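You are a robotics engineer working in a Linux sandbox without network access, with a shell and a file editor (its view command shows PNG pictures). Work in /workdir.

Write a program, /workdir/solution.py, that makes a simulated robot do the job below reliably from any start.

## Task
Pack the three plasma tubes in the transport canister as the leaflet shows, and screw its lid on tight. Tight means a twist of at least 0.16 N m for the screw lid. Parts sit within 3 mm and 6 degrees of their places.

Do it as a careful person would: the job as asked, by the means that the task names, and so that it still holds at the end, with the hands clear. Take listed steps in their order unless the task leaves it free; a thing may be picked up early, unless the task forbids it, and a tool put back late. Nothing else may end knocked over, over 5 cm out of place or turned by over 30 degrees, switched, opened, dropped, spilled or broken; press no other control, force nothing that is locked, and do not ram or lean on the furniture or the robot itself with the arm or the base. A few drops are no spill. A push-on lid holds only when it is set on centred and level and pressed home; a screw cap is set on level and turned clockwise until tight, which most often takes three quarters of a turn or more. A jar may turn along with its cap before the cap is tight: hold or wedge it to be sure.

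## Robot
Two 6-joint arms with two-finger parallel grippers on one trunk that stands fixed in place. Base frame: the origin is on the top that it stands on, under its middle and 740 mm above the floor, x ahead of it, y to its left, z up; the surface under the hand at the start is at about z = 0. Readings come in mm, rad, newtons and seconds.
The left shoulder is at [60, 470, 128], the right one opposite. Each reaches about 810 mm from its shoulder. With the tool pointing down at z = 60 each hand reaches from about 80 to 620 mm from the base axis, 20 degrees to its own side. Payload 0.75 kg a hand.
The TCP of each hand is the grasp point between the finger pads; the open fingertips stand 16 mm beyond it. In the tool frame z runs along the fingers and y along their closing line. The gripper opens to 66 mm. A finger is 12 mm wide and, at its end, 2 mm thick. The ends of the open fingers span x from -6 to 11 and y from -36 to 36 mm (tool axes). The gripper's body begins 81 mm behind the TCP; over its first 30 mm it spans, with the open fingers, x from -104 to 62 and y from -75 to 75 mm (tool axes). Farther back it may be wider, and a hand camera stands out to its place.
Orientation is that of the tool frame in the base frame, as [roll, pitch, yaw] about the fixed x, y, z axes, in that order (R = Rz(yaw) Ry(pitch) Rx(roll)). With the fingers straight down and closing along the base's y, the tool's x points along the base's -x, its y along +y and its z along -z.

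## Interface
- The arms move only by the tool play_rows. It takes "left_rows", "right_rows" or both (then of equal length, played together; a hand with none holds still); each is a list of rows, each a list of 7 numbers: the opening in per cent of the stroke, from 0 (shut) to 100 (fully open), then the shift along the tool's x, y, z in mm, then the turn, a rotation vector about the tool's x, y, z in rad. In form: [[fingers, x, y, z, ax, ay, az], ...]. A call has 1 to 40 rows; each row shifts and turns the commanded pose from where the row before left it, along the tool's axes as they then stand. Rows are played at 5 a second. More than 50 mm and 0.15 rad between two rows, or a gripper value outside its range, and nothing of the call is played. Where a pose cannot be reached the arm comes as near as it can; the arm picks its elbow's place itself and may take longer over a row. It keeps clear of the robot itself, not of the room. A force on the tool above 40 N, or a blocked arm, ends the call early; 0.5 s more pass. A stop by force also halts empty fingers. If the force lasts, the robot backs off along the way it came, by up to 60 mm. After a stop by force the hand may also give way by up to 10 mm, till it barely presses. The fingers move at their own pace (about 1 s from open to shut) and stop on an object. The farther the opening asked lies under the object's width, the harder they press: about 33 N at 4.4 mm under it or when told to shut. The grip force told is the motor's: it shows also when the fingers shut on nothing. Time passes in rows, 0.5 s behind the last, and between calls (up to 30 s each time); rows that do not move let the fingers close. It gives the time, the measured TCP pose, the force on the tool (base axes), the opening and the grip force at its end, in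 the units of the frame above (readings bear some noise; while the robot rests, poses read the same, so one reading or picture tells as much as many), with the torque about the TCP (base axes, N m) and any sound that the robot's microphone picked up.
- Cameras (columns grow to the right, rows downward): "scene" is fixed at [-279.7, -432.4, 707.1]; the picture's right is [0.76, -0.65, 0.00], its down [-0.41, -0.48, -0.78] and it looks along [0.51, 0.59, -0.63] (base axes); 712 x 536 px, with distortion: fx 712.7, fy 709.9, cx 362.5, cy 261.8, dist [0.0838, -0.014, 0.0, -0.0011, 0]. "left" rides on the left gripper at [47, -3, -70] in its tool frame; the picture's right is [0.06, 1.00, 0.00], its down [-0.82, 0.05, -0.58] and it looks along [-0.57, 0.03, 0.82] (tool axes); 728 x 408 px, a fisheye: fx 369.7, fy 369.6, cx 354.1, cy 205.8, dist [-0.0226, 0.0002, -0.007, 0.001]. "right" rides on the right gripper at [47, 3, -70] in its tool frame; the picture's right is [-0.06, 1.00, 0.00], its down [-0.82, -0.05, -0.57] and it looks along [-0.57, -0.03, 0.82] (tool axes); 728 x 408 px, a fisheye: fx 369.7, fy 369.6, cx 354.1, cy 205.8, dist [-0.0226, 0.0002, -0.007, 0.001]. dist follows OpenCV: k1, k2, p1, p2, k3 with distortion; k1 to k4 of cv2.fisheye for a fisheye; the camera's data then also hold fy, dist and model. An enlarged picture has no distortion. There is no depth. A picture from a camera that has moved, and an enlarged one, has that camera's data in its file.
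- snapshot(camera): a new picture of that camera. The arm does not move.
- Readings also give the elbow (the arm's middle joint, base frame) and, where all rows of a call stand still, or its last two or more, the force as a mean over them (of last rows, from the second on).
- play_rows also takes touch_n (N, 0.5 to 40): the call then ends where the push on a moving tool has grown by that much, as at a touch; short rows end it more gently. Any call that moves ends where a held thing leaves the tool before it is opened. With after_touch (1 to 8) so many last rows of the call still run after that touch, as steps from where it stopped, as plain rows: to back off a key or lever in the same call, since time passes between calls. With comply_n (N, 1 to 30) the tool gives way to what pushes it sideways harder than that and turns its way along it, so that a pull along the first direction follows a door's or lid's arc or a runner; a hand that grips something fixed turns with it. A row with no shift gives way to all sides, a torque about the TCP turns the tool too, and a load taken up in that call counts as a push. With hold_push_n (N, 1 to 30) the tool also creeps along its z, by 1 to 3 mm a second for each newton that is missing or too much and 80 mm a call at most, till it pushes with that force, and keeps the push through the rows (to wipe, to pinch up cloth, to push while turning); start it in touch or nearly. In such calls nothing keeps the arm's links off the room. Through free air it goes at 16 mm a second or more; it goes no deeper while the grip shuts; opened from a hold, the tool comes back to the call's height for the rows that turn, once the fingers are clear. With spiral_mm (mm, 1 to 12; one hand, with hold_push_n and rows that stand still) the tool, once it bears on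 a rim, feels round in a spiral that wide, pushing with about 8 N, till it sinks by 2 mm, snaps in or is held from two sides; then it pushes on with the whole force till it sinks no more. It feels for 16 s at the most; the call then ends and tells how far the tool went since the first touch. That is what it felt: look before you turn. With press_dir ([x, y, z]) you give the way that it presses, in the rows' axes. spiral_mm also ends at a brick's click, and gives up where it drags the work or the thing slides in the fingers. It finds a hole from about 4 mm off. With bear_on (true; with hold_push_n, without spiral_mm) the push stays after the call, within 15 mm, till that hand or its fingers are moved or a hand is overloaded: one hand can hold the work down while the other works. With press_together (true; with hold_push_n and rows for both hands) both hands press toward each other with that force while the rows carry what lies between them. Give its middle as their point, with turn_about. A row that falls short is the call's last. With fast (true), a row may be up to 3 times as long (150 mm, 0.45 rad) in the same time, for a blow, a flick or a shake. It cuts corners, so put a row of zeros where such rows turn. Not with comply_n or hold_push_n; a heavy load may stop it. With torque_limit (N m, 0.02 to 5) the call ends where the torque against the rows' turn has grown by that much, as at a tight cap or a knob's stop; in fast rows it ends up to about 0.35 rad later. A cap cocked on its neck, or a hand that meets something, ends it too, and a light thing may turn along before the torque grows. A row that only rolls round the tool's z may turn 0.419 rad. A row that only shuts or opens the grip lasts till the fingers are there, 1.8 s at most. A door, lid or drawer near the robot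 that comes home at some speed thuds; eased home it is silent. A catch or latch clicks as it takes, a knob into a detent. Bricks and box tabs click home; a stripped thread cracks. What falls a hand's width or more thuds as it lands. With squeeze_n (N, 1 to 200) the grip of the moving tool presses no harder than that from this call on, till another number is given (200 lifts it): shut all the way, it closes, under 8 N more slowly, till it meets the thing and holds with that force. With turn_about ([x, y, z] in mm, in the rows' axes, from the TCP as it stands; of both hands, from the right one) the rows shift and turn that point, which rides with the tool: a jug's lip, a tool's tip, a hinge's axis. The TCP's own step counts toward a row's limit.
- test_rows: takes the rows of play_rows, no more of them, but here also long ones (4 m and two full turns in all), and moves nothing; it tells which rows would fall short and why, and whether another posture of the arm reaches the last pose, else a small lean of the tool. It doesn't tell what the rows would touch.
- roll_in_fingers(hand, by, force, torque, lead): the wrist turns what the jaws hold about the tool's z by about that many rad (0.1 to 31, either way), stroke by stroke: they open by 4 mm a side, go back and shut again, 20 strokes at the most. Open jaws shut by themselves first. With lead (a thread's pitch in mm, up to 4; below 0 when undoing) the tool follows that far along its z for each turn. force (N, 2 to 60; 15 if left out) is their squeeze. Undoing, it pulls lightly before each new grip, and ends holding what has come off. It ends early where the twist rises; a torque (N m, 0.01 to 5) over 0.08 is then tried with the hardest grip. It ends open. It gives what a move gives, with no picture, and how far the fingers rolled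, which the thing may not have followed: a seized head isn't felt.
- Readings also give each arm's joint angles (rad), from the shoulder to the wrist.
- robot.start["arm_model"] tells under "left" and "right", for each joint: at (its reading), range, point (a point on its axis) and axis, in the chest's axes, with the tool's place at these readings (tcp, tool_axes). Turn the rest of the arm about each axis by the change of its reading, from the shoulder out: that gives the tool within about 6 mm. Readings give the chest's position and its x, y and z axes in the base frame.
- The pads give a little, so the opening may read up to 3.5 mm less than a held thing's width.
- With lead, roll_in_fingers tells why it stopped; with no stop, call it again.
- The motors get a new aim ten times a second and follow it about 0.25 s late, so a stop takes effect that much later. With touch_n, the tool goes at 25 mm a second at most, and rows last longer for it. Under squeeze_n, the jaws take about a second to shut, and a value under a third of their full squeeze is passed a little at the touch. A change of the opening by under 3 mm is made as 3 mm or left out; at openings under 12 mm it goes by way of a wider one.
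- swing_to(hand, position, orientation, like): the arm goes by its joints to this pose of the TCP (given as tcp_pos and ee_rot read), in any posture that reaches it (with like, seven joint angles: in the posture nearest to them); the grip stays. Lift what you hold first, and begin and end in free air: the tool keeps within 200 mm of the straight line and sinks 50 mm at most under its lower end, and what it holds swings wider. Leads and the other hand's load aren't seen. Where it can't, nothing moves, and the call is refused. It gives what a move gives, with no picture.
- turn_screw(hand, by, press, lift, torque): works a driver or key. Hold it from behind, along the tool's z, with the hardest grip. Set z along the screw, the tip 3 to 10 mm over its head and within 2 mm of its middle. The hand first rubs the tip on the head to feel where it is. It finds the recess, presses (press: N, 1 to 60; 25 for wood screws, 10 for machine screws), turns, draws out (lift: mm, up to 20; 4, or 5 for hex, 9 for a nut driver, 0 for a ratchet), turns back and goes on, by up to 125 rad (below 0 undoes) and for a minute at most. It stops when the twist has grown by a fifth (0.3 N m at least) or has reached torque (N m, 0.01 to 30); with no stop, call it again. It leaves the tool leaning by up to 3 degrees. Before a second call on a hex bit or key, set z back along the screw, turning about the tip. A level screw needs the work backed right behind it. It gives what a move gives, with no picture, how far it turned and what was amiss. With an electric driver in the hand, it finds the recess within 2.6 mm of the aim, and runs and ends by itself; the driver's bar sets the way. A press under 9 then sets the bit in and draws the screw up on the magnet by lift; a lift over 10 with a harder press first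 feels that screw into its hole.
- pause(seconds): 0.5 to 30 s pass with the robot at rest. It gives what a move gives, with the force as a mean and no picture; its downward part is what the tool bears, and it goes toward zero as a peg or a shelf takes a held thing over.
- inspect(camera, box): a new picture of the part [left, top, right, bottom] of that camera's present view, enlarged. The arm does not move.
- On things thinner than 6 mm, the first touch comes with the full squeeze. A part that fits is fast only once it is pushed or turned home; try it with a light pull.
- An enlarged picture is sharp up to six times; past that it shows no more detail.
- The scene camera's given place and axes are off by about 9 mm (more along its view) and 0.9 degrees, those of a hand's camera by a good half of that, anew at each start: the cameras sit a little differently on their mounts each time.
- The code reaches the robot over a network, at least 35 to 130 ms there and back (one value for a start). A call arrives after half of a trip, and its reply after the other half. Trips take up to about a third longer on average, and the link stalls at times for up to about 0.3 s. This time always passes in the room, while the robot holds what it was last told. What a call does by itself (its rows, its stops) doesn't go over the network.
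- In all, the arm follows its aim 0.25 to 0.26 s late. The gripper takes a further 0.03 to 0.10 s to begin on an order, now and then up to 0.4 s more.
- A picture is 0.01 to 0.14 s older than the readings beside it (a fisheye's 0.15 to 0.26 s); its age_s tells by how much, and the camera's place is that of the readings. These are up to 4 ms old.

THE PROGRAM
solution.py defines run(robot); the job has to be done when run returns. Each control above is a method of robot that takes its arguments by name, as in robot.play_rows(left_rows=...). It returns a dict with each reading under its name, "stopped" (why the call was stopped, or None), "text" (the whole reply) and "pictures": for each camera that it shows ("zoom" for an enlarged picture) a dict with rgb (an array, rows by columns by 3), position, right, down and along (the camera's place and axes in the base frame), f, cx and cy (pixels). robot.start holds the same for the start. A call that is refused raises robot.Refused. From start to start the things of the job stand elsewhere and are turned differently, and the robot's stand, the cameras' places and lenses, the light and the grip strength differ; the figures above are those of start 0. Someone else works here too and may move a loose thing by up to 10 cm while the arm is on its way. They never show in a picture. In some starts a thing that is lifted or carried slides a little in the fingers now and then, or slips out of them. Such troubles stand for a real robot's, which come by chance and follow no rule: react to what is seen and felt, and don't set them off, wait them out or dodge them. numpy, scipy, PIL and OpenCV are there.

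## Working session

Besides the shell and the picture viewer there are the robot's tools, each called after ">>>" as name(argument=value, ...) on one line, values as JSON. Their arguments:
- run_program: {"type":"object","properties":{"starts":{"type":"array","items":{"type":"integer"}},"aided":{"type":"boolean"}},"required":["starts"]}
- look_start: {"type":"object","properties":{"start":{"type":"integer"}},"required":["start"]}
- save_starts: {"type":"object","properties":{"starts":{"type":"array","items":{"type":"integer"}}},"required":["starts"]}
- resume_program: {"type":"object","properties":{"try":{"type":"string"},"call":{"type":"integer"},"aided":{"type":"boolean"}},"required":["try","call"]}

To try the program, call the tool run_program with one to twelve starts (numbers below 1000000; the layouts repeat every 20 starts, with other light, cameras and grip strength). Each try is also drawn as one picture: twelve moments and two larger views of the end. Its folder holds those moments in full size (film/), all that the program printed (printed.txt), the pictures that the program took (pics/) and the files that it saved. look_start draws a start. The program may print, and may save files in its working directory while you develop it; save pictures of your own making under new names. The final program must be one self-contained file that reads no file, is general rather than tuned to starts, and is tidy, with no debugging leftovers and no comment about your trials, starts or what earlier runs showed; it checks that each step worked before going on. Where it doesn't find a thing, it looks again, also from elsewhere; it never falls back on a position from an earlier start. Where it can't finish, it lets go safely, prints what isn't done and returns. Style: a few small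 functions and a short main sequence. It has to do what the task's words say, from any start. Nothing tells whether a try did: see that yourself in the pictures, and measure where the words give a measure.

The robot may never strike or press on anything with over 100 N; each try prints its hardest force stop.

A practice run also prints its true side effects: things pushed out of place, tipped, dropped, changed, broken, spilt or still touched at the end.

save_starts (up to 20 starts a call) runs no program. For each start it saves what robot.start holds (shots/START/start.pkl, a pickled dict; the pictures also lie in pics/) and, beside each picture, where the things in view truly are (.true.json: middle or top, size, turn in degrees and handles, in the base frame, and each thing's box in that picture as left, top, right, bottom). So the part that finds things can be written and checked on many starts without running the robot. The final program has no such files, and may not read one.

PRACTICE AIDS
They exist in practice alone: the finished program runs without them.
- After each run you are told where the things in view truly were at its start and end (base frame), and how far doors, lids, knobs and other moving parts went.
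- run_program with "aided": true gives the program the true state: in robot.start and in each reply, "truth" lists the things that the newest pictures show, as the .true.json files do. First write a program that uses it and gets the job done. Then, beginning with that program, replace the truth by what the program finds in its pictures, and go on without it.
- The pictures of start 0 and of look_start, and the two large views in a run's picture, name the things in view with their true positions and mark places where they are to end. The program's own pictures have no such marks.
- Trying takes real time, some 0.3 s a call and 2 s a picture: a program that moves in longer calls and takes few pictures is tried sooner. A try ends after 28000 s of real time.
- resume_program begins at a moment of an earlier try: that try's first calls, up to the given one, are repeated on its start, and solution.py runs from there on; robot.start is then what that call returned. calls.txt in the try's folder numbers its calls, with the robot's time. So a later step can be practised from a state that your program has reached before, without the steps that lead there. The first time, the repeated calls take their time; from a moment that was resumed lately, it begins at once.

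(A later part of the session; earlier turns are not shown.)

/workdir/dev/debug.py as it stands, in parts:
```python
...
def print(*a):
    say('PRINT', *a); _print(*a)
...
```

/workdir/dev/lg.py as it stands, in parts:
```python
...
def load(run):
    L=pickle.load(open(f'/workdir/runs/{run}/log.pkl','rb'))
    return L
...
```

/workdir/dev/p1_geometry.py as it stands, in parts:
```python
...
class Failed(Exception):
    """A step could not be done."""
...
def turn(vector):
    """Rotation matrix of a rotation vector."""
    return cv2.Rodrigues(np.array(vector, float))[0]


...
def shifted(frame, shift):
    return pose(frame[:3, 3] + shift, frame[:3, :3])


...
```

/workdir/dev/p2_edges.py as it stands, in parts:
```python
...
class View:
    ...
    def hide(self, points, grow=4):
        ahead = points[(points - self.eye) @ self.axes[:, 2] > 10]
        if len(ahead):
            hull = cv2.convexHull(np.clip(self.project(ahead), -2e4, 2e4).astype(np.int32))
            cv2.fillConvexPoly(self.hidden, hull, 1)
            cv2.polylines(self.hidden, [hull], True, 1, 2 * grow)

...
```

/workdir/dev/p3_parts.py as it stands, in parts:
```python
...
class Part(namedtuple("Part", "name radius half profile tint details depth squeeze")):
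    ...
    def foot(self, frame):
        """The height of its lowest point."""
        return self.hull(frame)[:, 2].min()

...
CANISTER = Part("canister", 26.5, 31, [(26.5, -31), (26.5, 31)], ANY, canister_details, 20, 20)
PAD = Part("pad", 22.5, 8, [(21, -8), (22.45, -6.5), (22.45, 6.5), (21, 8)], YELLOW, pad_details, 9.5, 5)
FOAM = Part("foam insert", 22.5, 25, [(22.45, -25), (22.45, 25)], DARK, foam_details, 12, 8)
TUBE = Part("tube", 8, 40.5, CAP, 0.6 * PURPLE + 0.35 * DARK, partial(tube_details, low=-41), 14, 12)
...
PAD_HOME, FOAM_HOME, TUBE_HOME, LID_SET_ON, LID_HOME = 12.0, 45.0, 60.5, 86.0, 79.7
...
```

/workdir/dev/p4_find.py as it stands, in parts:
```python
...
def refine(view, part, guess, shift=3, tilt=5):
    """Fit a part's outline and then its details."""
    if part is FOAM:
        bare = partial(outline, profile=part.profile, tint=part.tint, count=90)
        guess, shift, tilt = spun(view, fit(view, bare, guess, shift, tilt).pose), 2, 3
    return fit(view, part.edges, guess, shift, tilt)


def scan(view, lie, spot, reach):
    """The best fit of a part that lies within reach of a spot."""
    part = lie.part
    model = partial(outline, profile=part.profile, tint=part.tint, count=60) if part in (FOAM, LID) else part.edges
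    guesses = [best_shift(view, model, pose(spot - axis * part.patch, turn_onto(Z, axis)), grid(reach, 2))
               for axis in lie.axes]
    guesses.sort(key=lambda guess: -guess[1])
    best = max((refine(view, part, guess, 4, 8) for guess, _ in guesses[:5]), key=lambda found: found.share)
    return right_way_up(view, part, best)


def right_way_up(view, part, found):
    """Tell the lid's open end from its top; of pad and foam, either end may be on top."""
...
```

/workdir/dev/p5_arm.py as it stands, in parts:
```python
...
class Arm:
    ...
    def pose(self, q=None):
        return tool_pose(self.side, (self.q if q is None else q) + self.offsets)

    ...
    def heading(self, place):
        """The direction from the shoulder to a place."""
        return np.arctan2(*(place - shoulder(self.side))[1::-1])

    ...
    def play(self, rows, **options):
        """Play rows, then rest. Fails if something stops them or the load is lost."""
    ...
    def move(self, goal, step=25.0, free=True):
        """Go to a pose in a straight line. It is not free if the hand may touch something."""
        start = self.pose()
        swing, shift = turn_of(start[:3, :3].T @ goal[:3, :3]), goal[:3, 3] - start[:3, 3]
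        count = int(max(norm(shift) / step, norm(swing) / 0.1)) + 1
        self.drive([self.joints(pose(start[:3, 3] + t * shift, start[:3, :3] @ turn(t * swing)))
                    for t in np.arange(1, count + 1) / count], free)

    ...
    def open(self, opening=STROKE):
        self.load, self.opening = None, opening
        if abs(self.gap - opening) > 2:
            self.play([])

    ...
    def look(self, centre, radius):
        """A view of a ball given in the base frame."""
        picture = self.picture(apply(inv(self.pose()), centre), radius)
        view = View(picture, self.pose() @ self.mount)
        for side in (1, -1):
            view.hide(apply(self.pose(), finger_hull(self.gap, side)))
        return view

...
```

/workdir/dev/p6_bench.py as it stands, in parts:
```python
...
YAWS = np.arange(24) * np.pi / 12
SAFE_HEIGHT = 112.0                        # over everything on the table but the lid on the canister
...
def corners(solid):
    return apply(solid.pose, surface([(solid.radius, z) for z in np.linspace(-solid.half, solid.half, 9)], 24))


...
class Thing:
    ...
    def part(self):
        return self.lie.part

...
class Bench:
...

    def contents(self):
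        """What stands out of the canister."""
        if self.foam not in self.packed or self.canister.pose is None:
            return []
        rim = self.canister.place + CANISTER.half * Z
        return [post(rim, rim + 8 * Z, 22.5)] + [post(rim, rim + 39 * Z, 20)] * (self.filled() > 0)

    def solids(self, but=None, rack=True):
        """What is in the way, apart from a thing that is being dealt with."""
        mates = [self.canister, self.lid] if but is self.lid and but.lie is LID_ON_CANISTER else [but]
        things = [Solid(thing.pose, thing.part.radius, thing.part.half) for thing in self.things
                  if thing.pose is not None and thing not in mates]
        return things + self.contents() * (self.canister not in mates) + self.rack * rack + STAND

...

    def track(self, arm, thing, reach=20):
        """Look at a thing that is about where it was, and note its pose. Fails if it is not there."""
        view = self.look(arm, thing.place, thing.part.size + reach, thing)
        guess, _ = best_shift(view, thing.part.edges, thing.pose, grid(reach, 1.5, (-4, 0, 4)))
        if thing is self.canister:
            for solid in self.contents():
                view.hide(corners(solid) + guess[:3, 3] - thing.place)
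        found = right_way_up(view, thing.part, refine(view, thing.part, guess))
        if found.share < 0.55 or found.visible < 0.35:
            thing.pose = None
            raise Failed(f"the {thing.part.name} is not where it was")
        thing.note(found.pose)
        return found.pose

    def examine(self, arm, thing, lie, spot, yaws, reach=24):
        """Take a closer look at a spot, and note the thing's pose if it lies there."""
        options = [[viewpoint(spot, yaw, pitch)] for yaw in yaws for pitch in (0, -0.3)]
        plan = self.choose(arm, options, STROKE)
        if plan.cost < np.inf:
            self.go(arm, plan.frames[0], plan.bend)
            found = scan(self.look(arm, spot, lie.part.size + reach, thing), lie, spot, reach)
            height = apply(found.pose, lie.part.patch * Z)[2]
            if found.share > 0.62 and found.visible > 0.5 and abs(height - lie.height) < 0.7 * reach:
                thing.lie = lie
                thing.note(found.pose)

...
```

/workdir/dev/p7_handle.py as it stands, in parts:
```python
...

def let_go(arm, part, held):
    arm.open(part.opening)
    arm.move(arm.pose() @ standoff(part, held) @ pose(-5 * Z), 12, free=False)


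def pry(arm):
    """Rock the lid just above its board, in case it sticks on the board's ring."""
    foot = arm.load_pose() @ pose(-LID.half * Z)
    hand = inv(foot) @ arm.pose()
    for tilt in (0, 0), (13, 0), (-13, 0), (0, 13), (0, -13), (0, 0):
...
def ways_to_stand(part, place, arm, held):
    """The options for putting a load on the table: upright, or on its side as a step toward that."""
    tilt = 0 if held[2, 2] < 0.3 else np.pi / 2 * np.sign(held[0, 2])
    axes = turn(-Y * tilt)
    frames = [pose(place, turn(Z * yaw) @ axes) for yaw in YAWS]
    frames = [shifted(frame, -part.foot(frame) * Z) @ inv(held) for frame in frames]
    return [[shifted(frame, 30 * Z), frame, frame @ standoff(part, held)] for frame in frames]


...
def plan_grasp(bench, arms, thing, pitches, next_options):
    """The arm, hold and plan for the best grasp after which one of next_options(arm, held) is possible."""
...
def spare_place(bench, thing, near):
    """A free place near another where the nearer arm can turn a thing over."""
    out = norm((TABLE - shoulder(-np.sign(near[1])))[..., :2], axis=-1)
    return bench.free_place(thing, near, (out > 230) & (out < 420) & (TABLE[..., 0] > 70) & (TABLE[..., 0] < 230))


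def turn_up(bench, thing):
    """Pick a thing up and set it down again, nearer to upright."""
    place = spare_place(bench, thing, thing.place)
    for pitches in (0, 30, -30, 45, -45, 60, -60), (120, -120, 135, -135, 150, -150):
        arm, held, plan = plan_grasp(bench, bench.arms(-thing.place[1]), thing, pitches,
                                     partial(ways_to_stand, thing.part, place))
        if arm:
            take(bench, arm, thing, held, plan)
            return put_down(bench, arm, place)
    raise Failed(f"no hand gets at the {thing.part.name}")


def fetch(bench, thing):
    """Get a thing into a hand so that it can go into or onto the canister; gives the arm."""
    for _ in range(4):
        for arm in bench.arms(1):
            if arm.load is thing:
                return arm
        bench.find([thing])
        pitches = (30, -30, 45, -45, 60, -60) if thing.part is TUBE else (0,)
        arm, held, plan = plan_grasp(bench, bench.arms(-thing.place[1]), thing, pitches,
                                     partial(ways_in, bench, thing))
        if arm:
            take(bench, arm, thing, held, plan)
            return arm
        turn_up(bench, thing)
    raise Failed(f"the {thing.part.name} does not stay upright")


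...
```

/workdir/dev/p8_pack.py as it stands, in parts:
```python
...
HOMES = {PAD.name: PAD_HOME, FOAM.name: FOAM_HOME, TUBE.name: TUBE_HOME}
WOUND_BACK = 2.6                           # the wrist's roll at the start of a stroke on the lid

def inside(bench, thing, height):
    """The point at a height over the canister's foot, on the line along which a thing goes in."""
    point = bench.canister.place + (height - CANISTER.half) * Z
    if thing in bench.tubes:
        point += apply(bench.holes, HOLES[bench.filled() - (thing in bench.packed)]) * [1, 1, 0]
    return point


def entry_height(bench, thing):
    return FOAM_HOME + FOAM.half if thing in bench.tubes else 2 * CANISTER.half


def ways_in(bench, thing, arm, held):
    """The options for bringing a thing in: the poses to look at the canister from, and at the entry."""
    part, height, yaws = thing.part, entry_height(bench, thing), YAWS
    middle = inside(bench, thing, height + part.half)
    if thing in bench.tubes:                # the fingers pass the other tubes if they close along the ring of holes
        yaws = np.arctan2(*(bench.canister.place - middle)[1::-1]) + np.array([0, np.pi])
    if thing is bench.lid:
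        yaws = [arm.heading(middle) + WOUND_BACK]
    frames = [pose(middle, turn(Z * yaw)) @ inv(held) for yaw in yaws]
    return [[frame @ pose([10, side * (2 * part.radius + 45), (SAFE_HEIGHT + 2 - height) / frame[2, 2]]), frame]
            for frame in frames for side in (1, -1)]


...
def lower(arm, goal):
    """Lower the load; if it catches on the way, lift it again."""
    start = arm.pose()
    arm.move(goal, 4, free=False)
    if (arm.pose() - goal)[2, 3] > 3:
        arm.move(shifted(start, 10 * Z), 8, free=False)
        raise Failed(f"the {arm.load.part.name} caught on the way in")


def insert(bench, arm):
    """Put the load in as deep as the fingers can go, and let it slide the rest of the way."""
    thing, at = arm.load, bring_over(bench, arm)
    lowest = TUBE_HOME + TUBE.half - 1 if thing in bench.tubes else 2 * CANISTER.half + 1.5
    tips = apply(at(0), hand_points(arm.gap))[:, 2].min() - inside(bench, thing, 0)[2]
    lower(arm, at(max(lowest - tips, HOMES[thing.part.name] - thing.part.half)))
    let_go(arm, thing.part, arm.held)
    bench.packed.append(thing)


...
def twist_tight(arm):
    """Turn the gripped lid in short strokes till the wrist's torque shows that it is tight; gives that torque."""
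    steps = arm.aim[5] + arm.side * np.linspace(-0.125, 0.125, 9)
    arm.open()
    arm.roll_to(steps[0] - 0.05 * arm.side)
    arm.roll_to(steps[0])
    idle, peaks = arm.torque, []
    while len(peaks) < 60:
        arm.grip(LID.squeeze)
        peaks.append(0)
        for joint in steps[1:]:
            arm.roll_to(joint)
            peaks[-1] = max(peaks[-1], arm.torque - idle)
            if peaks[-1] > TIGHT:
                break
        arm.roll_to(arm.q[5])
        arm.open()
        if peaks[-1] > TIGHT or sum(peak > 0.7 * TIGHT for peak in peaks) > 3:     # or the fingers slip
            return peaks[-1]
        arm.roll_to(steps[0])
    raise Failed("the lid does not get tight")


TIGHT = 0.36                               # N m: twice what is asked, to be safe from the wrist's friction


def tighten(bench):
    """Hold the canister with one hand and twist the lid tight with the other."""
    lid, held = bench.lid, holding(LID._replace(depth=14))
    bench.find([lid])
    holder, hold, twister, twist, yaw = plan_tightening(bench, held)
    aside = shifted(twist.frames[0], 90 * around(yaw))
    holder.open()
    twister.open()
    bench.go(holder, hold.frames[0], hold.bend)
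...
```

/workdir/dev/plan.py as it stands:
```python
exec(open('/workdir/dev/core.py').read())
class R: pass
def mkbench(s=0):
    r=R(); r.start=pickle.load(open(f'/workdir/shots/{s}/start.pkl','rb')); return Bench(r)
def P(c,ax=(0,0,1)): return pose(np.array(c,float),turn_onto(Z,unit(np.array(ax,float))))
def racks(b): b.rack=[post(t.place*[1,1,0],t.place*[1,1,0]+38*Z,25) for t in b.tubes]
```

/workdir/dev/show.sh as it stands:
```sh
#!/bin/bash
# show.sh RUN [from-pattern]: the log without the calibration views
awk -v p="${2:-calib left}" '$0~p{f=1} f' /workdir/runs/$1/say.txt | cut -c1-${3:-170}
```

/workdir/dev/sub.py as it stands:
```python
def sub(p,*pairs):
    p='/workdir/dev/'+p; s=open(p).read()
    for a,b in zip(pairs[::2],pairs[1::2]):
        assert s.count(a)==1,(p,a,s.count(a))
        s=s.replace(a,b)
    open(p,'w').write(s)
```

```bash
cd /workdir && cat > tmp/e1.py <<'E'
import sys; sys.path.insert(0,'/workdir/dev')
from sub import sub
sub('p6_bench.py','''    def contents(self):
        """What stands out of the canister."""
        if self.foam not in self.packed or self.canister.pose is None:
            return []
        rim = self.canister.place + CANISTER.half * Z
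''','''    def contents(self, canister):
        """What stands out of the canister when it has that pose."""
        if self.foam not in self.packed or canister is None:
            return []
        rim = canister[:3, 3] + CANISTER.half * Z
''','things + self.contents() *','things + self.contents(self.canister.pose) *',
'''    def track(self, arm, thing, reach=20):''','''    def refine(self, view, thing, part, guess):
        """Fit a thing's edges, but for those that its contents hide."""
        for solid in self.contents(guess) if thing is self.canister else []:
            view.hide(corners(solid))
        return right_way_up(view, part, refine(view, part, guess))

    def track(self, arm, thing, reach=20):''','''        if thing is self.canister:
            for solid in self.contents():
                view.hide(corners(solid) + guess[:3, 3] - thing.place)
        found = right_way_up(view, thing.part, refine(view, thing.part, guess))
''','''        found = self.refine(view, thing, thing.part, guess)
''','''            found = scan(self.look(arm, spot, lie.part.size + reach, thing), lie, spot, reach)
''','''            view = self.look(arm, spot, lie.part.size + reach, thing)
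            found = self.refine(view, thing, lie.part, scan(view, lie, spot, reach))
''','found.visible > 0.5 and','found.visible > 0.45 and')
sub('p4_find.py','''    """The best fit of a part that lies within reach of a spot."""''','''    """The likeliest pose of a part that lies within reach of a spot."""''',
'''    best = max((refine(view, part, guess, 4, 8) for guess, _ in guesses[:5]), key=lambda found: found.share)
    return right_way_up(view, part, best)
''','''    return max((refine(view, part, guess, 4, 8) for guess, _ in guesses[:5]), key=lambda found: found.share).pose
''')
sub('p7_handle.py','''def let_go(arm, part, held):
    arm.open(part.opening)
''','''def let_go(arm, part, held):
    """Open the fingers and draw them back. If the canister's mouth keeps them from opening, lift them out first."""
    arm.open(part.opening)
    for _ in range(4):
        if arm.gap < min(part.opening, 2 * CANISTER.radius) - 3:
            arm.open(arm.gap - 4)
            arm.move(shifted(arm.pose(), 3 * Z), free=False)
            arm.open(part.opening)
''','''    """The options for putting a load on the table: upright, or on its side as a step toward that."""
    tilt = 0 if held[2, 2] < 0.3 else''','''    """The options for putting a load on the table: upright if it can be, else on its side."""
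    tilt = 0 if held[2, 2] < 0.3 and part is not TUBE else''',
'(0, 30, -30, 45, -45, 60, -60), (120','(0, 15, -15, 30, -30, 45, -45, 60, -60), (120',
'(30, -30, 45, -45, 60, -60) if','(30, 45, 60) if')
sub('p5_arm.py','''        if abs(self.gap - opening) > 2:
            self.play([])''','''        if abs(self.gap - opening) > 2:
            self.play([])''')
sub('p8_pack.py','''    part, height, yaws = thing.part, entry_height(bench, thing), YAWS
    middle = inside(bench, thing, height + part.half)
    if thing in bench.tubes:                # the fingers pass the other tubes if they close along the ring of holes
        yaws = np.arctan2(*(bench.canister.place - middle)[1::-1]) + np.array([0, np.pi])
    if thing is bench.lid:
        yaws = [arm.heading(middle) + WOUND_BACK]
    frames = [pose(middle, turn(Z * yaw)) @ inv(held) for yaw in yaws]
    return [[frame @ pose([10, side * (2 * part.radius + 45), (SAFE_HEIGHT + 2 - height) / frame[2, 2]]), frame]
            for frame in frames for side in (1, -1)]
''','''    part, entry, options = thing.part, inside(bench, thing, entry_height(bench, thing)), []
    for yaw in [arm.heading(entry) + WOUND_BACK] if thing is bench.lid else YAWS:
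        frame = pose(entry + part.half * Z, turn(Z * yaw)) @ inv(held)
        for side in 1, -1:
            beside = pose(entry, frame[:3, :3]) @ pose([7, side * (2 * part.radius + 45), 0])
            options.append([beside @ pose(Z * (SAFE_HEIGHT + 2 - part.foot(beside @ held)) / frame[2, 2]), frame])
    return options
''','''    start = arm.pose()
    arm.move(goal, 4, free=False)
    if (arm.pose() - goal)[2, 3] > 3:
        arm.move(shifted(start, 10 * Z), 8, free=False)
        raise Failed(f"the {arm.load.part.name} caught on the way in")
''','''    start = arm.pose()
    for above in sorted({max((start - goal)[2, 3] - 12, 0), 0}, reverse=True):
        arm.move(shifted(goal, above * Z), 4, free=False)
        if (arm.pose() - goal)[2, 3] > above + 3:
            arm.move(shifted(start, 10 * Z), 8, free=False)
            raise Failed(f"the {arm.load.part.name} caught on the way in")
''','''    lowest = TUBE_HOME + TUBE.half - 1 if thing in bench.tubes else 2 * CANISTER.half + 1.5
''','','max(lowest - tips,','max(LOWEST_TIPS[thing.part.name] - tips,',
'''WOUND_BACK = 2.6 ''','''LOWEST_TIPS = {PAD.name: 64, FOAM.name: 68, TUBE.name: 103}      # clear of the rim and of the other tubes
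TIGHT = 0.36                               # N m: twice what is asked, to be safe from the wrist's friction
WOUND_BACK = 2.6 ''','''TIGHT = 0.36                               # N m: twice what is asked, to be safe from the wrist's friction


def tighten''','def tighten','np.linspace(-0.125, 0.125, 9)','np.linspace(-0.125, 0.125, 13)')
E
python3 tmp/e1.py; dev/build.sh dev/main.py; cat > tmp/t1.py <<'E'
exec(open('/workdir/dev/plan.py').read())
b=mkbench(18)
for ax in ((-0.03,0.5,0.87),(-0.03,0.3,0.95)):
    b.canister.pose=P((140,30,31)); b.pad.pose=P((104,342,19),ax); b.foam.pose=P((205,330,32),(0.22,0,1)); b.lid.pose=P((105,-133,40))
    for t,x in zip(b.tubes,(62,101,141)): t.pose=P((x,224,50))
    racks(b); place=spare_place(b,b.pad,b.pad.place)
    arm,held,plan=plan_grasp(b,[b.left],b.pad,(0,15,-15,30,-30,45,-45,60,-60),partial(ways_to_stand,PAD,place))
    print(place,held[:3,2],plan.cost)
E
python3 tmp/t1.py
```

```text
1601 solution.py
[214. 254.   0.] [ 0.71  0.   -0.71] 7.0717002749840425
[214. 254.   0.] [ 0.5   0.   -0.87] 5.243220293409799
/workdir/dev/p6_bench.py:123: RuntimeWarning: overflow encountered in multiply
  room = 2 * cv2.distanceTransform((~self.covered).astype(np.uint8), cv2.DIST_L2, 5)
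```

>>> run_program(starts=[40,41,42,43,44,45,58,47], aided=true)

```text
start 40: the program ran to its end; ended at 705 s after 340 calls; force stops 0; side effects: none; picture: runs/029_start40/film.png
truly, at the start (base frame, mm): transport canister middle [179.0, 17.0, 31.0], turned -112.0 degrees; absorbent pad middle [112.0, 249.0, 18.0], turned -91.0 degrees; foam insert middle [262.0, 267.0, 25.0], turned 132.0 degrees; plasma tube middle [110.0, 179.0, 51.0], turned -91.0 degrees; plasma tube middle [150.0, 178.0, 51.0], turned -91.0 degrees; plasma tube middle [190.0, 177.0, 51.0], turned -91.0 degrees; screw lid middle [245.0, -232.0, 30.0], turned 177.0 degrees; canister leaflet middle [429.0, -20.0, 133.0], turned -111.0 degrees; lid board middle [142.0, -187.0, 7.0], turned -99.0 degrees; tube board middle [146.0, 218.0, 19.0], turned -91.0 degrees
truly, at the end (base frame, mm): transport canister middle [178.0, 17.0, 31.0], turned -163.0 degrees; foam insert middle [178.0, 16.0, 45.0], turned 70.0 degrees; plasma tube middle [170.0, 8.0, 61.0], turned -156.0 degrees; screw lid middle [178.0, 17.0, 80.0], turned 23.0 degrees; tube board middle [146.0, 218.0, 19.0], turned -91.0 degrees; lid board middle [142.0, -187.0, 7.0], turned -99.0 degrees
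the lid caught on the way in; trying again
The canister is packed and its lid is tight.

start 41: the program ran to its end; ended at 309 s after 152 calls; force stops 0; side effects: none; picture: runs/029_start41/film.png
truly, at the start (base frame, mm): transport canister middle [171.0, -18.0, 31.0], turned -104.0 degrees; absorbent pad middle [112.0, 268.0, 18.0], turned -95.0 degrees; foam insert middle [234.0, 326.0, 25.0], turned 176.0 degrees; plasma tube middle [105.0, 199.0, 51.0], turned -95.0 degrees; plasma tube middle [145.0, 195.0, 51.0], turned -95.0 degrees; plasma tube middle [185.0, 192.0, 51.0], turned -95.0 degrees; screw lid middle [130.0, -248.0, 41.0], turned -73.0 degrees; canister leaflet middle [383.0, 17.0, 133.0], turned -93.0 degrees; tube board middle [144.0, 235.0, 19.0], turned -95.0 degrees; lid board middle [126.0, -206.0, 7.0], turned -117.0 degrees
truly, at the end (base frame, mm): transport canister middle [171.0, -17.0, 31.0], turned -104.0 degrees; foam insert middle [172.0, -17.0, 45.0], turned 150.0 degrees; plasma tube middle [105.0, 199.0, 51.0], turned -95.0 degrees; plasma tube middle [177.0, -27.0, 61.0], turned -97.0 degrees; plasma tube middle [185.0, 192.0, 51.0], turned -95.0 degrees; screw lid middle [130.0, -248.0, 41.0], turned -73.0 degrees; tube board middle [144.0, 235.0, 19.0], turned -95.0 degrees; lid board middle [126.0, -206.0, 7.0], turned -117.0 degrees; canister leaflet middle [383.0, 17.0, 133.0], turned -93.0 degrees
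the left hand has no room to look into the canister; trying again
the left hand has no room to look into the canister; trying again
the left hand has no room to look into the canister; trying again
the left hand has no room to look into the canister; trying again
Stopped: the left hand has no room to look into the canister. Not done: put tube 1 in; put tube 2 in; put tube 3 in; set the lid on; screw the lid further; screw the lid down; tighten the lid; check the lid.

start 42: the program ran to its end; ended at 669 s after 340 calls; force stops 0; side effects: none; picture: runs/029_start42/film.png
truly, at the start (base frame, mm): transport canister middle [100.0, -89.0, 31.0], turned -127.0 degrees; absorbent pad middle [43.0, 230.0, 18.0], turned 20.0 degrees; foam insert middle [175.0, 271.0, 30.0], turned -48.0 degrees; plasma tube middle [88.0, 131.0, 51.0], turned -87.0 degrees; plasma tube middle [128.0, 134.0, 51.0], turned -87.0 degrees; plasma tube middle [168.0, 136.0, 51.0], turned -87.0 degrees; screw lid middle [131.0, -206.0, 34.0], turned -111.0 degrees; canister leaflet middle [355.0, -152.0, 133.0], turned -84.0 degrees; tube board middle [121.0, 173.0, 19.0], turned -87.0 degrees; lid board middle [51.0, -278.0, 7.0], turned -78.0 degrees
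truly, at the end (base frame, mm): transport canister middle [105.0, -53.0, 31.0], turned 180.0 degrees; foam insert middle [105.0, -53.0, 45.0], turned -128.0 degrees; plasma tube middle [96.0, -45.0, 61.0], turned -151.0 degrees; screw lid middle [105.0, -53.0, 80.0], turned 31.0 degrees; lid board middle [51.0, -278.0, 7.0], turned -78.0 degrees; canister leaflet middle [355.0, -152.0, 133.0], turned -84.0 degrees; tube board middle [121.0, 174.0, 19.0], turned -87.0 degrees
the lid caught on the way in; trying again
The canister is packed and its lid is tight.

start 43: the program ran to its end; ended at 408 s after 210 calls; force stops 0; side effects: none; picture: runs/029_start43/film.png
truly, at the start (base frame, mm): transport canister middle [117.0, -16.0, 31.0], turned -97.0 degrees; absorbent pad middle [20.0, 264.0, 18.0], turned 94.0 degrees; foam insert middle [203.0, 276.0, 30.0], turned 45.0 degrees; plasma tube middle [63.0, 170.0, 51.0], turned -90.0 degrees; plasma tube middle [143.0, 170.0, 51.0], turned -90.0 degrees; screw lid middle [160.0, -145.0, 38.0], turned -35.0 degrees; canister leaflet middle [399.0, 15.0, 133.0], turned -106.0 degrees; tube board middle [98.0, 210.0, 19.0], turned -90.0 degrees
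truly, at the end (base frame, mm): transport canister middle [118.0, -14.0, 31.0], turned -96.0 degrees; foam insert middle [118.0, -13.0, 45.0], turned 17.0 degrees; plasma tube middle [106.0, -11.0, 61.0], turned -89.0 degrees; plasma tube middle [121.0, -25.0, 61.0], turned -75.0 degrees; plasma tube middle [127.0, -4.0, 61.0], turned -91.0 degrees; screw lid middle [160.0, -145.0, 38.0], turned -35.0 degrees; tube board middle [98.0, 210.0, 19.0], turned -90.0 degrees; lid board middle [108.0, -186.0, 7.0], turned -123.0 degrees; canister leaflet middle [399.0, 15.0, 133.0], turned -106.0 degrees
the left hand has no room to look into the canister; trying again
the left hand has no room to look into the canister; trying again
the left hand has no room to look into the canister; trying again
the left hand has no room to look into the canister; trying again
Stopped: the left hand has no room to look into the canister. Not done: put tube 3 in; set the lid on; screw the lid further; screw the lid down; tighten the lid; check the lid.

start 44: the program ran to its end; ended at 234 s after 108 calls; force stops 0; side effects: none; picture: runs/029_start44/film.png
truly, at the start (base frame, mm): transport canister middle [138.0, 3.0, 31.0], turned -81.0 degrees; absorbent pad middle [25.0, 285.0, 15.0], turned -113.0 degrees; foam insert middle [229.0, 280.0, 25.0], turned -86.0 degrees; plasma tube middle [40.0, 155.0, 51.0], turned -98.0 degrees; plasma tube middle [80.0, 149.0, 51.0], turned -98.0 degrees; plasma tube middle [119.0, 143.0, 51.0], turned -98.0 degrees; screw lid middle [57.0, -234.0, 41.0], turned -101.0 degrees; canister leaflet middle [368.0, 79.0, 133.0], turned -90.0 degrees; tube board middle [80.0, 189.0, 19.0], turned -98.0 degrees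; lid board middle [51.0, -180.0, 7.0], turned -56.0 degrees
truly, at the end (base frame, mm): transport canister middle [138.0, 3.0, 31.0], turned -81.0 degrees; absorbent pad middle [25.0, 285.0, 15.0], turned -113.0 degrees; foam insert middle [229.0, 280.0, 25.0], turned -86.0 degrees; plasma tube middle [40.0, 155.0, 51.0], turned -98.0 degrees; plasma tube middle [80.0, 149.0, 51.0], turned -98.0 degrees; plasma tube middle [119.0, 143.0, 51.0], turned -98.0 degrees; screw lid middle [57.0, -234.0, 41.0], turned -101.0 degrees; lid board middle [51.0, -180.0, 7.0], turned -56.0 degrees; tube board middle [80.0, 189.0, 19.0], turned -98.0 degrees; canister leaflet middle [368.0, 79.0, 133.0], turned -90.0 degrees
the pad lies differently; trying again
the pad lies differently; trying again
the fingers missed the pad; trying again
the fingers missed the pad; trying again
Stopped: the left arm refused: row 3 steps farther than a row can; nothing moved. Not done: put the pad in; put the foam insert in; put tube 1 in; put tube 2 in; put tube 3 in; set the lid on; screw the lid further; screw the lid down; tighten the lid; check the lid.
the left arm refused: row 1 steps farther than a row can; nothing moved; trying again

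start 45: the program ran to its end; ended at 418 s after 214 calls; force stops 0; side effects: none; picture: runs/029_start45/film.png
truly, at the start (base frame, mm): transport canister middle [112.0, -29.0, 31.0], turned -83.0 degrees; absorbent pad middle [55.0, 135.0, 15.0], turned 136.0 degrees; foam insert middle [173.0, 279.0, 25.0], turned 34.0 degrees; plasma tube middle [112.0, 108.0, 51.0], turned -96.0 degrees; plasma tube middle [151.0, 104.0, 51.0], turned -96.0 degrees; plasma tube middle [191.0, 100.0, 51.0], turned -96.0 degrees; screw lid middle [78.0, -293.0, 37.0], turned -110.0 degrees; canister leaflet middle [380.0, 60.0, 133.0], turned -91.0 degrees; tube board middle [151.0, 144.0, 19.0], turned -96.0 degrees; lid board middle [29.0, -246.0, 7.0], turned -81.0 degrees
truly, at the end (base frame, mm): transport canister middle [113.0, -29.0, 31.0], turned -83.0 degrees; foam insert middle [113.0, -29.0, 45.0], turned 14.0 degrees; plasma tube middle [122.0, -21.0, 61.0], turned -97.0 degrees; plasma tube middle [101.0, -25.0, 61.0], turned -97.0 degrees; plasma tube middle [117.0, -41.0, 61.0], turned -96.0 degrees; screw lid middle [78.0, -293.0, 37.0], turned -110.0 degrees; lid board middle [29.0, -246.0, 7.0], turned -81.0 degrees; tube board middle [151.0, 145.0, 19.0], turned -96.0 degrees; canister leaflet middle [380.0, 60.0, 133.0], turned -91.0 degrees
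the left hand has no room to look into the canister; trying again
the left hand has no room to look into the canister; trying again
the left hand has no room to look into the canister; trying again
the left hand has no room to look into the canister; trying again
Stopped: the left hand has no room to look into the canister. Not done: put tube 3 in; set the lid on; screw the lid further; screw the lid down; tighten the lid; check the lid.

start 58: the program ran to its end; ended at 711 s after 319 calls; force stops 0; side effects: none; picture: runs/029_start58/film.png
truly, at the start (base frame, mm): transport canister middle [146.0, 54.0, 31.0], turned -119.0 degrees; absorbent pad middle [106.0, 338.0, 17.0], turned -115.0 degrees; foam insert middle [208.0, 324.0, 30.0], turned -13.0 degrees; plasma tube middle [63.0, 220.0, 51.0], turned -90.0 degrees; plasma tube middle [103.0, 220.0, 51.0], turned -90.0 degrees; plasma tube middle [143.0, 220.0, 51.0], turned -90.0 degrees; screw lid middle [103.0, -133.0, 41.0], turned -116.0 degrees; tube board middle [98.0, 260.0, 19.0], turned -90.0 degrees; canister leaflet middle [384.0, -32.0, 133.0], turned -80.0 degrees
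truly, at the end (base frame, mm): transport canister middle [139.0, 31.0, 31.0], turned -117.0 degrees; absorbent pad middle [139.0, 30.0, 12.0], turned -140.0 degrees; foam insert middle [139.0, 32.0, 45.0], turned -53.0 degrees; plasma tube middle [137.0, 44.0, 61.0], turned -74.0 degrees; plasma tube middle [130.0, 25.0, 61.0], turned -89.0 degrees; plasma tube middle [150.0, 26.0, 61.0], turned -74.0 degrees; screw lid middle [213.0, -81.0, 30.0], turned 16.0 degrees; tube board middle [98.0, 260.0, 19.0], turned -90.0 degrees; lid board middle [55.0, -128.0, 7.0], turned -94.0 degrees; canister leaflet middle [422.0, -65.0, 133.0], turned -88.0 degrees
the canister is not where it was; trying again
the canister is not where it was; trying again
the canister is not where it was; trying again
the canister is not where it was; trying again
Stopped: the canister is not where it was. Not done: set the lid on; screw the lid further; screw the lid down; tighten the lid; check the lid.

start 47: the program ran to its end; ended at 426 s after 227 calls; force stops 0; side effects: none; picture: runs/029_start47/film.png
truly, at the start (base frame, mm): transport canister middle [150.0, -119.0, 31.0], turned -106.0 degrees; absorbent pad middle [67.0, 121.0, 18.0], turned 168.0 degrees; foam insert middle [248.0, 203.0, 25.0], turned -126.0 degrees; plasma tube middle [108.0, 73.0, 51.0], turned -93.0 degrees; plasma tube middle [148.0, 72.0, 51.0], turned -93.0 degrees; plasma tube middle [188.0, 70.0, 51.0], turned -93.0 degrees; screw lid middle [94.0, -245.0, 35.0], turned 95.0 degrees; canister leaflet middle [413.0, -137.0, 133.0], turned -104.0 degrees; tube board middle [144.0, 112.0, 19.0], turned -93.0 degrees; lid board middle [161.0, -302.0, 7.0], turned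 -96.0 degrees
truly, at the end (base frame, mm): transport canister middle [146.0, -35.0, 31.0], turned -103.0 degrees; absorbent pad middle [146.0, -34.0, 12.0], turned -177.0 degrees; foam insert middle [146.0, -34.0, 45.0], turned -126.0 degrees; plasma tube middle [157.0, -30.0, 61.0], turned -94.0 degrees; plasma tube middle [137.0, -27.0, 61.0], turned -94.0 degrees; plasma tube middle [146.0, -47.0, 61.0], turned -111.0 degrees; screw lid middle [94.0, -245.0, 35.0], turned 95.0 degrees; lid board middle [161.0, -302.0, 7.0], turned -96.0 degrees; canister leaflet middle [413.0, -137.0, 133.0], turned -104.0 degrees; tube board middle [145.0, 112.0, 19.0], turned -93.0 degrees
the left hand has no room to look into the canister; trying again
the left hand has no room to look into the canister; trying again
the left hand has no room to look into the canister; trying again
the left hand has no room to look into the canister; trying again
Stopped: the left hand has no room to look into the canister. Not done: put tube 3 in; set the lid on; screw the lid further; screw the lid down; tighten the lid; check the lid.
```

```bash
cd /workdir && dev/show.sh 029_start44 "agree" 170 | head -40; echo; dev/show.sh 029_start58 "STEP pad" 170 | sed -n '1,14p'; dev/show.sh 029_start58 "STEP set_lid" 170 | head -30
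```

```text
[44 p19 t100] agree [11.55  0.55  0.83] -0.70 0.67
[50 p21 t110]   see tube [115.5 143.9  47.8] ax[ 0.05 -0.    1.  ] 0.91 1.00  T[119.0, 143.0, 51.0] t0 y-98.0
[52 p22 t113]   see tube [ 36.4 154.8  48. ] ax[ 0.05 -0.02  1.  ] 0.92 1.00  T[40.0, 155.0, 51.0] t0 y-98.0
[54 p23 t115]   see tube [ 76.2 149.4  48.2] ax[ 0.06 -0.01  1.  ] 0.94 0.95  T[80.0, 149.0, 51.0] t0 y-98.0
[56 p24 t118]   see pad [ 21.7 284.   13.9] ax[-0.43  0.28  0.86] 0.87 1.00  T[25.0, 285.0, 15.0] t19 y-113.0
[58 p25 t124]   see foam insert [342.1 231.9  31.8] ax[0.53 0.   0.85] 0.50 1.00  T[229.0, 280.0, 25.0] t0 y-86.0
[60 p26 t127]   see foam insert [223.9 282.2  24.4] ax[-0.02  0.01  1.  ] 0.97 1.00  T[229.0, 280.0, 25.0] t0 y-86.0
[67 p29 t144]   see lid [  60.2 -233.9   38.6] ax[ 0.09 -0.12  0.99] 0.94 1.00  T[57.0, -234.0, 41.0] t8 y-101.0
[69 p30 t147] STEP pad pack
[74 p31 t164]   see pad [ 23.1 284.4  14.2] ax[-0.18  0.25  0.95] 0.98 1.00  T[25.0, 285.0, 15.0] t19 y-113.0
[74 p31 t164] PRINT the pad lies differently; trying again
[78 p32 t175]   see pad [ 22.2 284.4  12.7] ax[0.05 0.33 0.94] 1.00 1.00  T[25.0, 285.0, 15.0] t19 y-113.0
[78 p32 t175] PRINT the pad lies differently; trying again
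[82 p33 t184]   see pad [ 23.1 284.3  12.8] ax[0.04 0.33 0.94] 1.00 1.00  T[25.0, 285.0, 15.0] t19 y-113.0
[90 p33 t198] PRINT the fingers missed the pad; trying again
[93 p34 t203]   see pad [ 23.8 283.9  12.5] ax[0.04 0.33 0.94] 1.00 1.00  T[25.0, 285.0, 15.0] t19 y-113.0
[101 p34 t221] PRINT the fingers missed the pad; trying again
[102 p34 t221] PRINT Stopped: the left arm refused: row 3 steps farther than a row can; nothing moved. Not done: put the pad in; put the foam insert in; put tube 1 in; pu
[102 p34 t221] STEP clear_hands
[104 p34 t224] PRINT the left arm refused: row 1 steps farther than a row can; nothing moved; trying again
[108 p34 t234] END real 204.85

[69 p30 t156] STEP pad pack
[73 p31 t167]   see canister [148.8  58.6  30.5] ax[-0.  0.  1.] 0.97 1.00  T[146.0, 54.0, 31.0] t0 y-119.0
[79 p31 t178]   gripped left canister gap 52.00 cost 0.07 bend 1 off [ 0.56 -1.21 -0.82] q [1.35 0.34 1.69 0.06 1.09 0.54]
[82 p32 t182]   load [ 4.6  0.1 25.9] ax[ 0.  0. -1.] 0.62 0.86 gap 52.00
[85 p32 t188]   stood
[90 p33 t200]   see pad [104.4 341.7  17.5] ax[-0.02  0.28  0.96] 0.73 1.00  T[106.0, 338.0, 17.0] t30 y-115.0
[95 p33 t209]   gripped left pad gap 44.20 cost 6.09 bend 1 off [-0.33 -0.19  0.35] q [ 0.91 -0.25  2.63  0.29  1.05 -0.11]
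[100 p34 t219]   load [ 4.1  0.6 14.1] ax[ 0.61  0.15 -0.78] 1.00 0.80 gap 44.20
[103 p34 t226]   stood
[107 p35 t234]   see pad [216.5 254.    8.7] ax[0.   0.01 1.  ] 0.99 1.00  T[217.0, 248.0, 8.0] t0 y-99.0
[111 p35 t242]   gripped left pad gap 43.00 cost 3.35 bend 1 off [ 0.26 -0.23 -1.02] q [ 0.94 -0.02  2.36  0.06  0.79 -0.14]
[115 p36 t250]   load [ 3.9  0.  13.5] ax[ 0.  0. -1.] 0.75 0.81 gap 43.00
[116 p37 t250]   see canister [142.   34.6  29.6] ax[-0. -0.  1.] 0.92 1.00  T[137.0, 29.0, 31.0] t0 y-120.0
[121 p37 t260]   hover [0.34 0.29 6.6 ]
[241 p63 t467] STEP set_lid_on
[245 p64 t478]   see lid [ 106.1 -133.6   40.4] ax[ 0.1  -0.    0.99] 0.97 1.00  T[103.0, -133.0, 41.0] t6 y-116.0
[251 p64 t488]   gripped right lid gap 58.60 cost 1.22 bend 1 off [ 3.11  0.61 -0.52] q [1.35 0.11 2.03 0.13 1.03 0.43]
[257 p64 t500]   pried
[262 p65 t513]   load [ 6.9 -0.  20.3] ax[-0.02 -0.01 -1.  ] 0.82 0.79 gap 58.60
[263 p66 t513]   see canister [141.3  32.2  26.3] ax[ 0.02 -0.02  1.  ] 0.78 0.29  T[139.0, 31.0, 31.0] t0 y-117.0
[263 p66 t513] PRINT the canister is not where it was; trying again
[269 p68 t536]   see canister [141.9  35.4  31.4] ax[-0.02  0.01  1.  ] 0.80 0.63  T[139.0, 31.0, 31.0] t0 y-117.0
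[273 p69 t555]   load [ 6.9 -0.1 20.3] ax[-0.02 -0.01 -1.  ] 0.68 0.80 gap 58.60
[274 p70 t555]   see canister [141.8  31.7  28.5] ax[ 0.03 -0.02  1.  ] 0.70 0.29  T[139.0, 31.0, 31.0] t0 y-117.0
[274 p70 t555] PRINT the canister is not where it was; trying again
[280 p72 t579]   see canister [141.8  35.7  31.9] ax[-0.02  0.01  1.  ] 0.77 0.63  T[139.0, 31.0, 31.0] t0 y-117.0
[284 p73 t597]   load [ 6.9 -0.  20.3] ax[-0.02 -0.01 -1.  ] 0.67 0.80 gap 58.60
[285 p74 t597]   see canister [141.9  31.5  28.7] ax[ 0.03 -0.02  1.  ] 0.73 0.30  T[139.0, 31.0, 31.0] t0 y-117.0
[285 p74 t597] PRINT the canister is not where it was; trying again
[292 p76 t622]   see canister [141.5  35.6  31.6] ax[-0.02  0.01  1.  ] 0.77 0.63  T[139.0, 31.0, 31.0] t0 y-117.0
[296 p77 t641]   load [ 6.8 -0.1 20.3] ax[-0.02 -0.01 -1.  ] 0.65 0.80 gap 58.60
[297 p78 t641]   see canister [141.7  31.6  29.1] ax[ 0.01 -0.01  1.  ] 0.88 0.21  T[139.0, 31.0, 31.0] t0 y-117.0
[297 p78 t641] PRINT the canister is not where it was; trying again
[303 p80 t664]   see canister [141.1  35.6  32.3] ax[-0.02  0.01  1.  ] 0.78 0.62  T[139.0, 31.0, 31.0] t0 y-117.0
[307 p81 t682]   load [ 6.8 -0.1 20.3] ax[-0.02 -0.01 -1.  ] 0.66 0.79 gap 58.60
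[308 p82 t682]   see canister [143.3  30.6  29. ] ax[ 0.08 -0.06  1.  ] 0.59 0.30  T[139.0, 31.0, 31.0] t0 y-117.0
[308 p82 t682] PRINT Stopped: the canister is not where it was. Not done: set the lid on; screw the lid further; screw the lid down; tighten the lid; check the lid.
[308 p82 t682] STEP clear_hands
[312 p83 t690]   load [ 6.8 -0.1 20.3] ax[-0.02 -0.01 -1.  ] 0.64 0.80 gap 58.60
[315 p83 t697]   stood
[319 p83 t711] END real 667.40
```

```bash
cd /workdir && for r in 40 42; do dev/show.sh 029_start$r "STEP set_lid" 260 | head -40; done
```

```text
[198 p58 t377] STEP set_lid_on
[203 p59 t393]   see lid [ 243.3 -235.9   27.7] ax[ 0.01  0.   -1.  ] 0.99 1.00  T[245.0, -232.0, 30.0] t180 y177.0
[209 p59 t404]   gripped right lid gap 58.90 cost 5.67 bend 1 off [-0.44  1.31  1.6 ] q [ 1.4   0.02  2.54 -1.2   0.81  2.36]
[214 p60 t418]   load [ 2.4 -0.1  5.3] ax[0.71 0.01 0.7 ] 0.96 0.78 gap 58.90
[217 p60 t425]   stood
[222 p61 t442]   see lid [ 225.7 -274.8   29.8] ax[ 1.   -0.01  0.02] 0.97 1.00  T[229.0, -273.0, 30.0] t90 y-89.0
[226 p61 t450]   gripped right lid gap 58.90 cost 6.38 bend 1 off [ 0.25 -1.17  0.2 ] q [0.47 0.32 2.09 0.53 1.4  0.12]
[231 p62 t462]   load [ 3.6 -0.2  7.1] ax[-0.71 -0.01 -0.71] 0.97 0.78 gap 58.90
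[234 p62 t469]   stood
[238 p63 t477]   see lid [ 229.3 -269.1   27.8] ax[ 0.   -0.01  1.  ] 0.95 1.00  T[231.0, -267.0, 30.0] t0 y174.0
[244 p63 t488]   gripped right lid gap 58.60 cost 2.00 bend 1 off [ 1.37 -0.54  0.1 ] q [ 0.85 -0.11  2.34  0.03  0.9   1.4 ]
[249 p64 t502]   load [ 5.5 -0.1 20.1] ax[ 0.01 -0.   -1.  ] 0.80 0.79 gap 58.60
[250 p65 t502]   see canister [182.2  15.5  28.8] ax[ 0. -0.  1.] 0.87 0.66  T[181.0, 16.0, 31.0] t0 y-111.0
[256 p65 t514]   hover [-0.55  1.09  7.31]
[258 p65 t517] PRINT the lid caught on the way in; trying again
[261 p66 t522]   load [ 5.   0.1 19.5] ax[ 0.05 -0.02 -1.  ] 0.96 0.78 gap 58.60
[262 p67 t522]   see canister [182.4  14.9  28.9] ax[ 0. -0.  1.] 0.89 0.63  T[181.0, 16.0, 31.0] t0 y-111.0
[267 p67 t531]   hover [-0.29 -0.28  7.67]
[268 p67 t533]   lowered [0.48 1.02 1.06] [0.2, 0.9, 4.1]
[273 p67 t549] STEP screw_on
[276 p68 t560]   see lid [180.6  15.6  81.7] ax[-0.01  0.    1.  ] 0.96 1.00  T[180.0, 17.0, 83.0] t0 y120.0
[280 p68 t568]   gripped right lid gap 58.90 cost 0.73 bend 1 off [ 0.1  -0.05  0.41] q [ 1.33  0.53  1.22  0.02  1.38 -2.56]
[285 p68 t584] STEP screw_on
[287 p69 t592]   see lid [180.   14.6  79.3] ax[-0.01  0.    1.  ] 0.98 1.00  T[179.0, 16.0, 80.0] t0 y171.0
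[291 p69 t600]   gripped right lid gap 58.60 cost 0.44 bend 1 off [0.62 0.5  0.12] q [ 1.34  0.55  1.2   0.01  1.38 -1.15]
[295 p69 t610] STEP tighten
[295 p69 t610]   tightening right 1.02 1 0.18 -0.30
[299 p70 t619]   see lid [175.3  12.4  76.6] ax[0.01 0.   1.  ] 0.97 1.00  T[176.0, 17.0, 80.0] t0 y34.0
[306 p71 t637]   see lid [177.7  21.4  77.2] ax[-0. -0.  1.] 0.96 1.00  T[177.0, 17.0, 80.0] t0 y34.0
[312 p71 t647]   gripped left lid gap 58.60 cost 0.18 bend 1 off [ 0.96  0.4  -1.41] q [ 1.31  0.41  1.39  0.06  1.31 -0.8 ]
[329 p71 t674]   twist 0.38 [-0.07, 0.02, 0.19, 0.2, 0.28, 0.24, 0.33, 0.27, 0.35, 0.29, 0.38, 0.29, 0.4, -0.02]
[336 p71 t694] STEP check_lid
[339 p72 t700]   see lid [177.7  14.9  78.5] ax[ 0. -0.  1.] 0.97 1.00  T[178.0, 17.0, 80.0] t0 y23.0
[339 p72 t700] PRINT The canister is packed and its lid is tight.
[339 p72 t700] STEP clear_hands
[340 p72 t705] END real 730.39
[217 p60 t410] STEP set_lid_on
[221 p61 t420]   see lid [ 140.  -208.8   34.1] ax[0.17 0.03 0.99] 0.97 1.00  T[131.0, -206.0, 34.0] t10 y-111.0
[225 p61 t427]   gripped right lid gap 59.00 cost 0.91 bend 1 off [ 0.14  0.02 -0.54] q [ 1.16 -0.02  2.23  0.21  1.06  0.55]
[230 p62 t444]   load [ 3.4 -0.1 22.9] ax[ 0.   -0.01 -1.  ] 0.96 0.78 gap 59.00
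[231 p63 t444]   see canister [115.6 -43.2  31.2] ax[-0.01  0.01  1.  ] 0.82 0.60  T[103.0, -41.0, 31.0] t0 y-128.0
[237 p63 t454]   hover [ 0.46  0.05 10.42]
[239 p63 t458] PRINT the lid caught on the way in; trying again
[242 p64 t463]   load [ 2.7  0.4 20.4] ax[ 0.04 -0.08 -1.  ] 0.71 0.78 gap 59.50
[243 p65 t463]   see canister [120.  -48.9  30.7] ax[-0.01  0.01  1.  ] 0.79 0.62  T[108.0, -46.0, 31.0] t0 y-121.0
[246 p65 t469]   hover [-0.03 -0.21  8.36]
[247 p65 t471]   lowered [-0.52 -0.53 -0.1 ] [1.4, 1.1, 4.5]
[252 p65 t487] STEP screw_on
[255 p66 t498]   see lid [118.8 -53.9  82.8] ax[-0.01 -0.    1.  ] 0.96 1.00  T[107.0, -52.0, 83.0] t0 y140.0
[261 p66 t508]   gripped right lid gap 58.90 cost 0.66 bend 1 off [ 1.35 -0.08  0.41] q [ 1.44  0.26  1.65  0.04  1.26 -2.6 ]
[266 p66 t524] STEP screw_on
[268 p67 t533]   see lid [118.3 -55.4  80.4] ax[-0.01  0.    1.  ] 0.97 1.00  T[107.0, -53.0, 81.0] t0 y-169.0
[273 p67 t542]   gripped right lid gap 59.00 cost 0.42 bend 1 off [ 1.06  0.14 -0.11] q [ 1.44  0.27  1.64  0.04  1.26 -1.21]
[277 p67 t553] STEP tighten
[277 p67 t553]   tightening right 0.77 1 0.21 -0.30
[281 p68 t561]   see lid [116.  -58.1  77.9] ax[ 0. -0.  1.] 0.97 1.00  T[104.0, -53.0, 80.0] t0 y53.0
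[291 p69 t581]   see lid [115.8 -51.3  78.1] ax[0. 0. 1.] 0.97 1.00  T[104.0, -53.0, 80.0] t0 y53.0
[297 p69 t591]   gripped left lid gap 59.00 cost 0.21 bend 1 off [ 0.17  1.39 -4.86] q [ 1.46  0.65  1.01  0.04  1.53 -0.53]
[329 p69 t641]   twist 0.48 [-0.02, 0.04, 0.16, 0.17, 0.19, 0.2, 0.27, 0.26, 0.24, 0.28, 0.27, 0.26, 0.31, 0.31, 0.03, 0.01, 0.22, 0.27, 0.31, 0.32, 0.34, 0.35, 0.36, 0.37, 0.36, 0.52, 0.01]
[336 p69 t658] STEP check_lid
[339 p70 t663]   see lid [115.9 -56.4  78.7] ax[ 0. -0.  1.] 0.98 1.00  T[105.0, -53.0, 80.0] t0 y31.0
[339 p70 t663] PRINT The canister is packed and its lid is tight.
[339 p70 t663] STEP clear_hands
[340 p70 t669] END real 776.33
```

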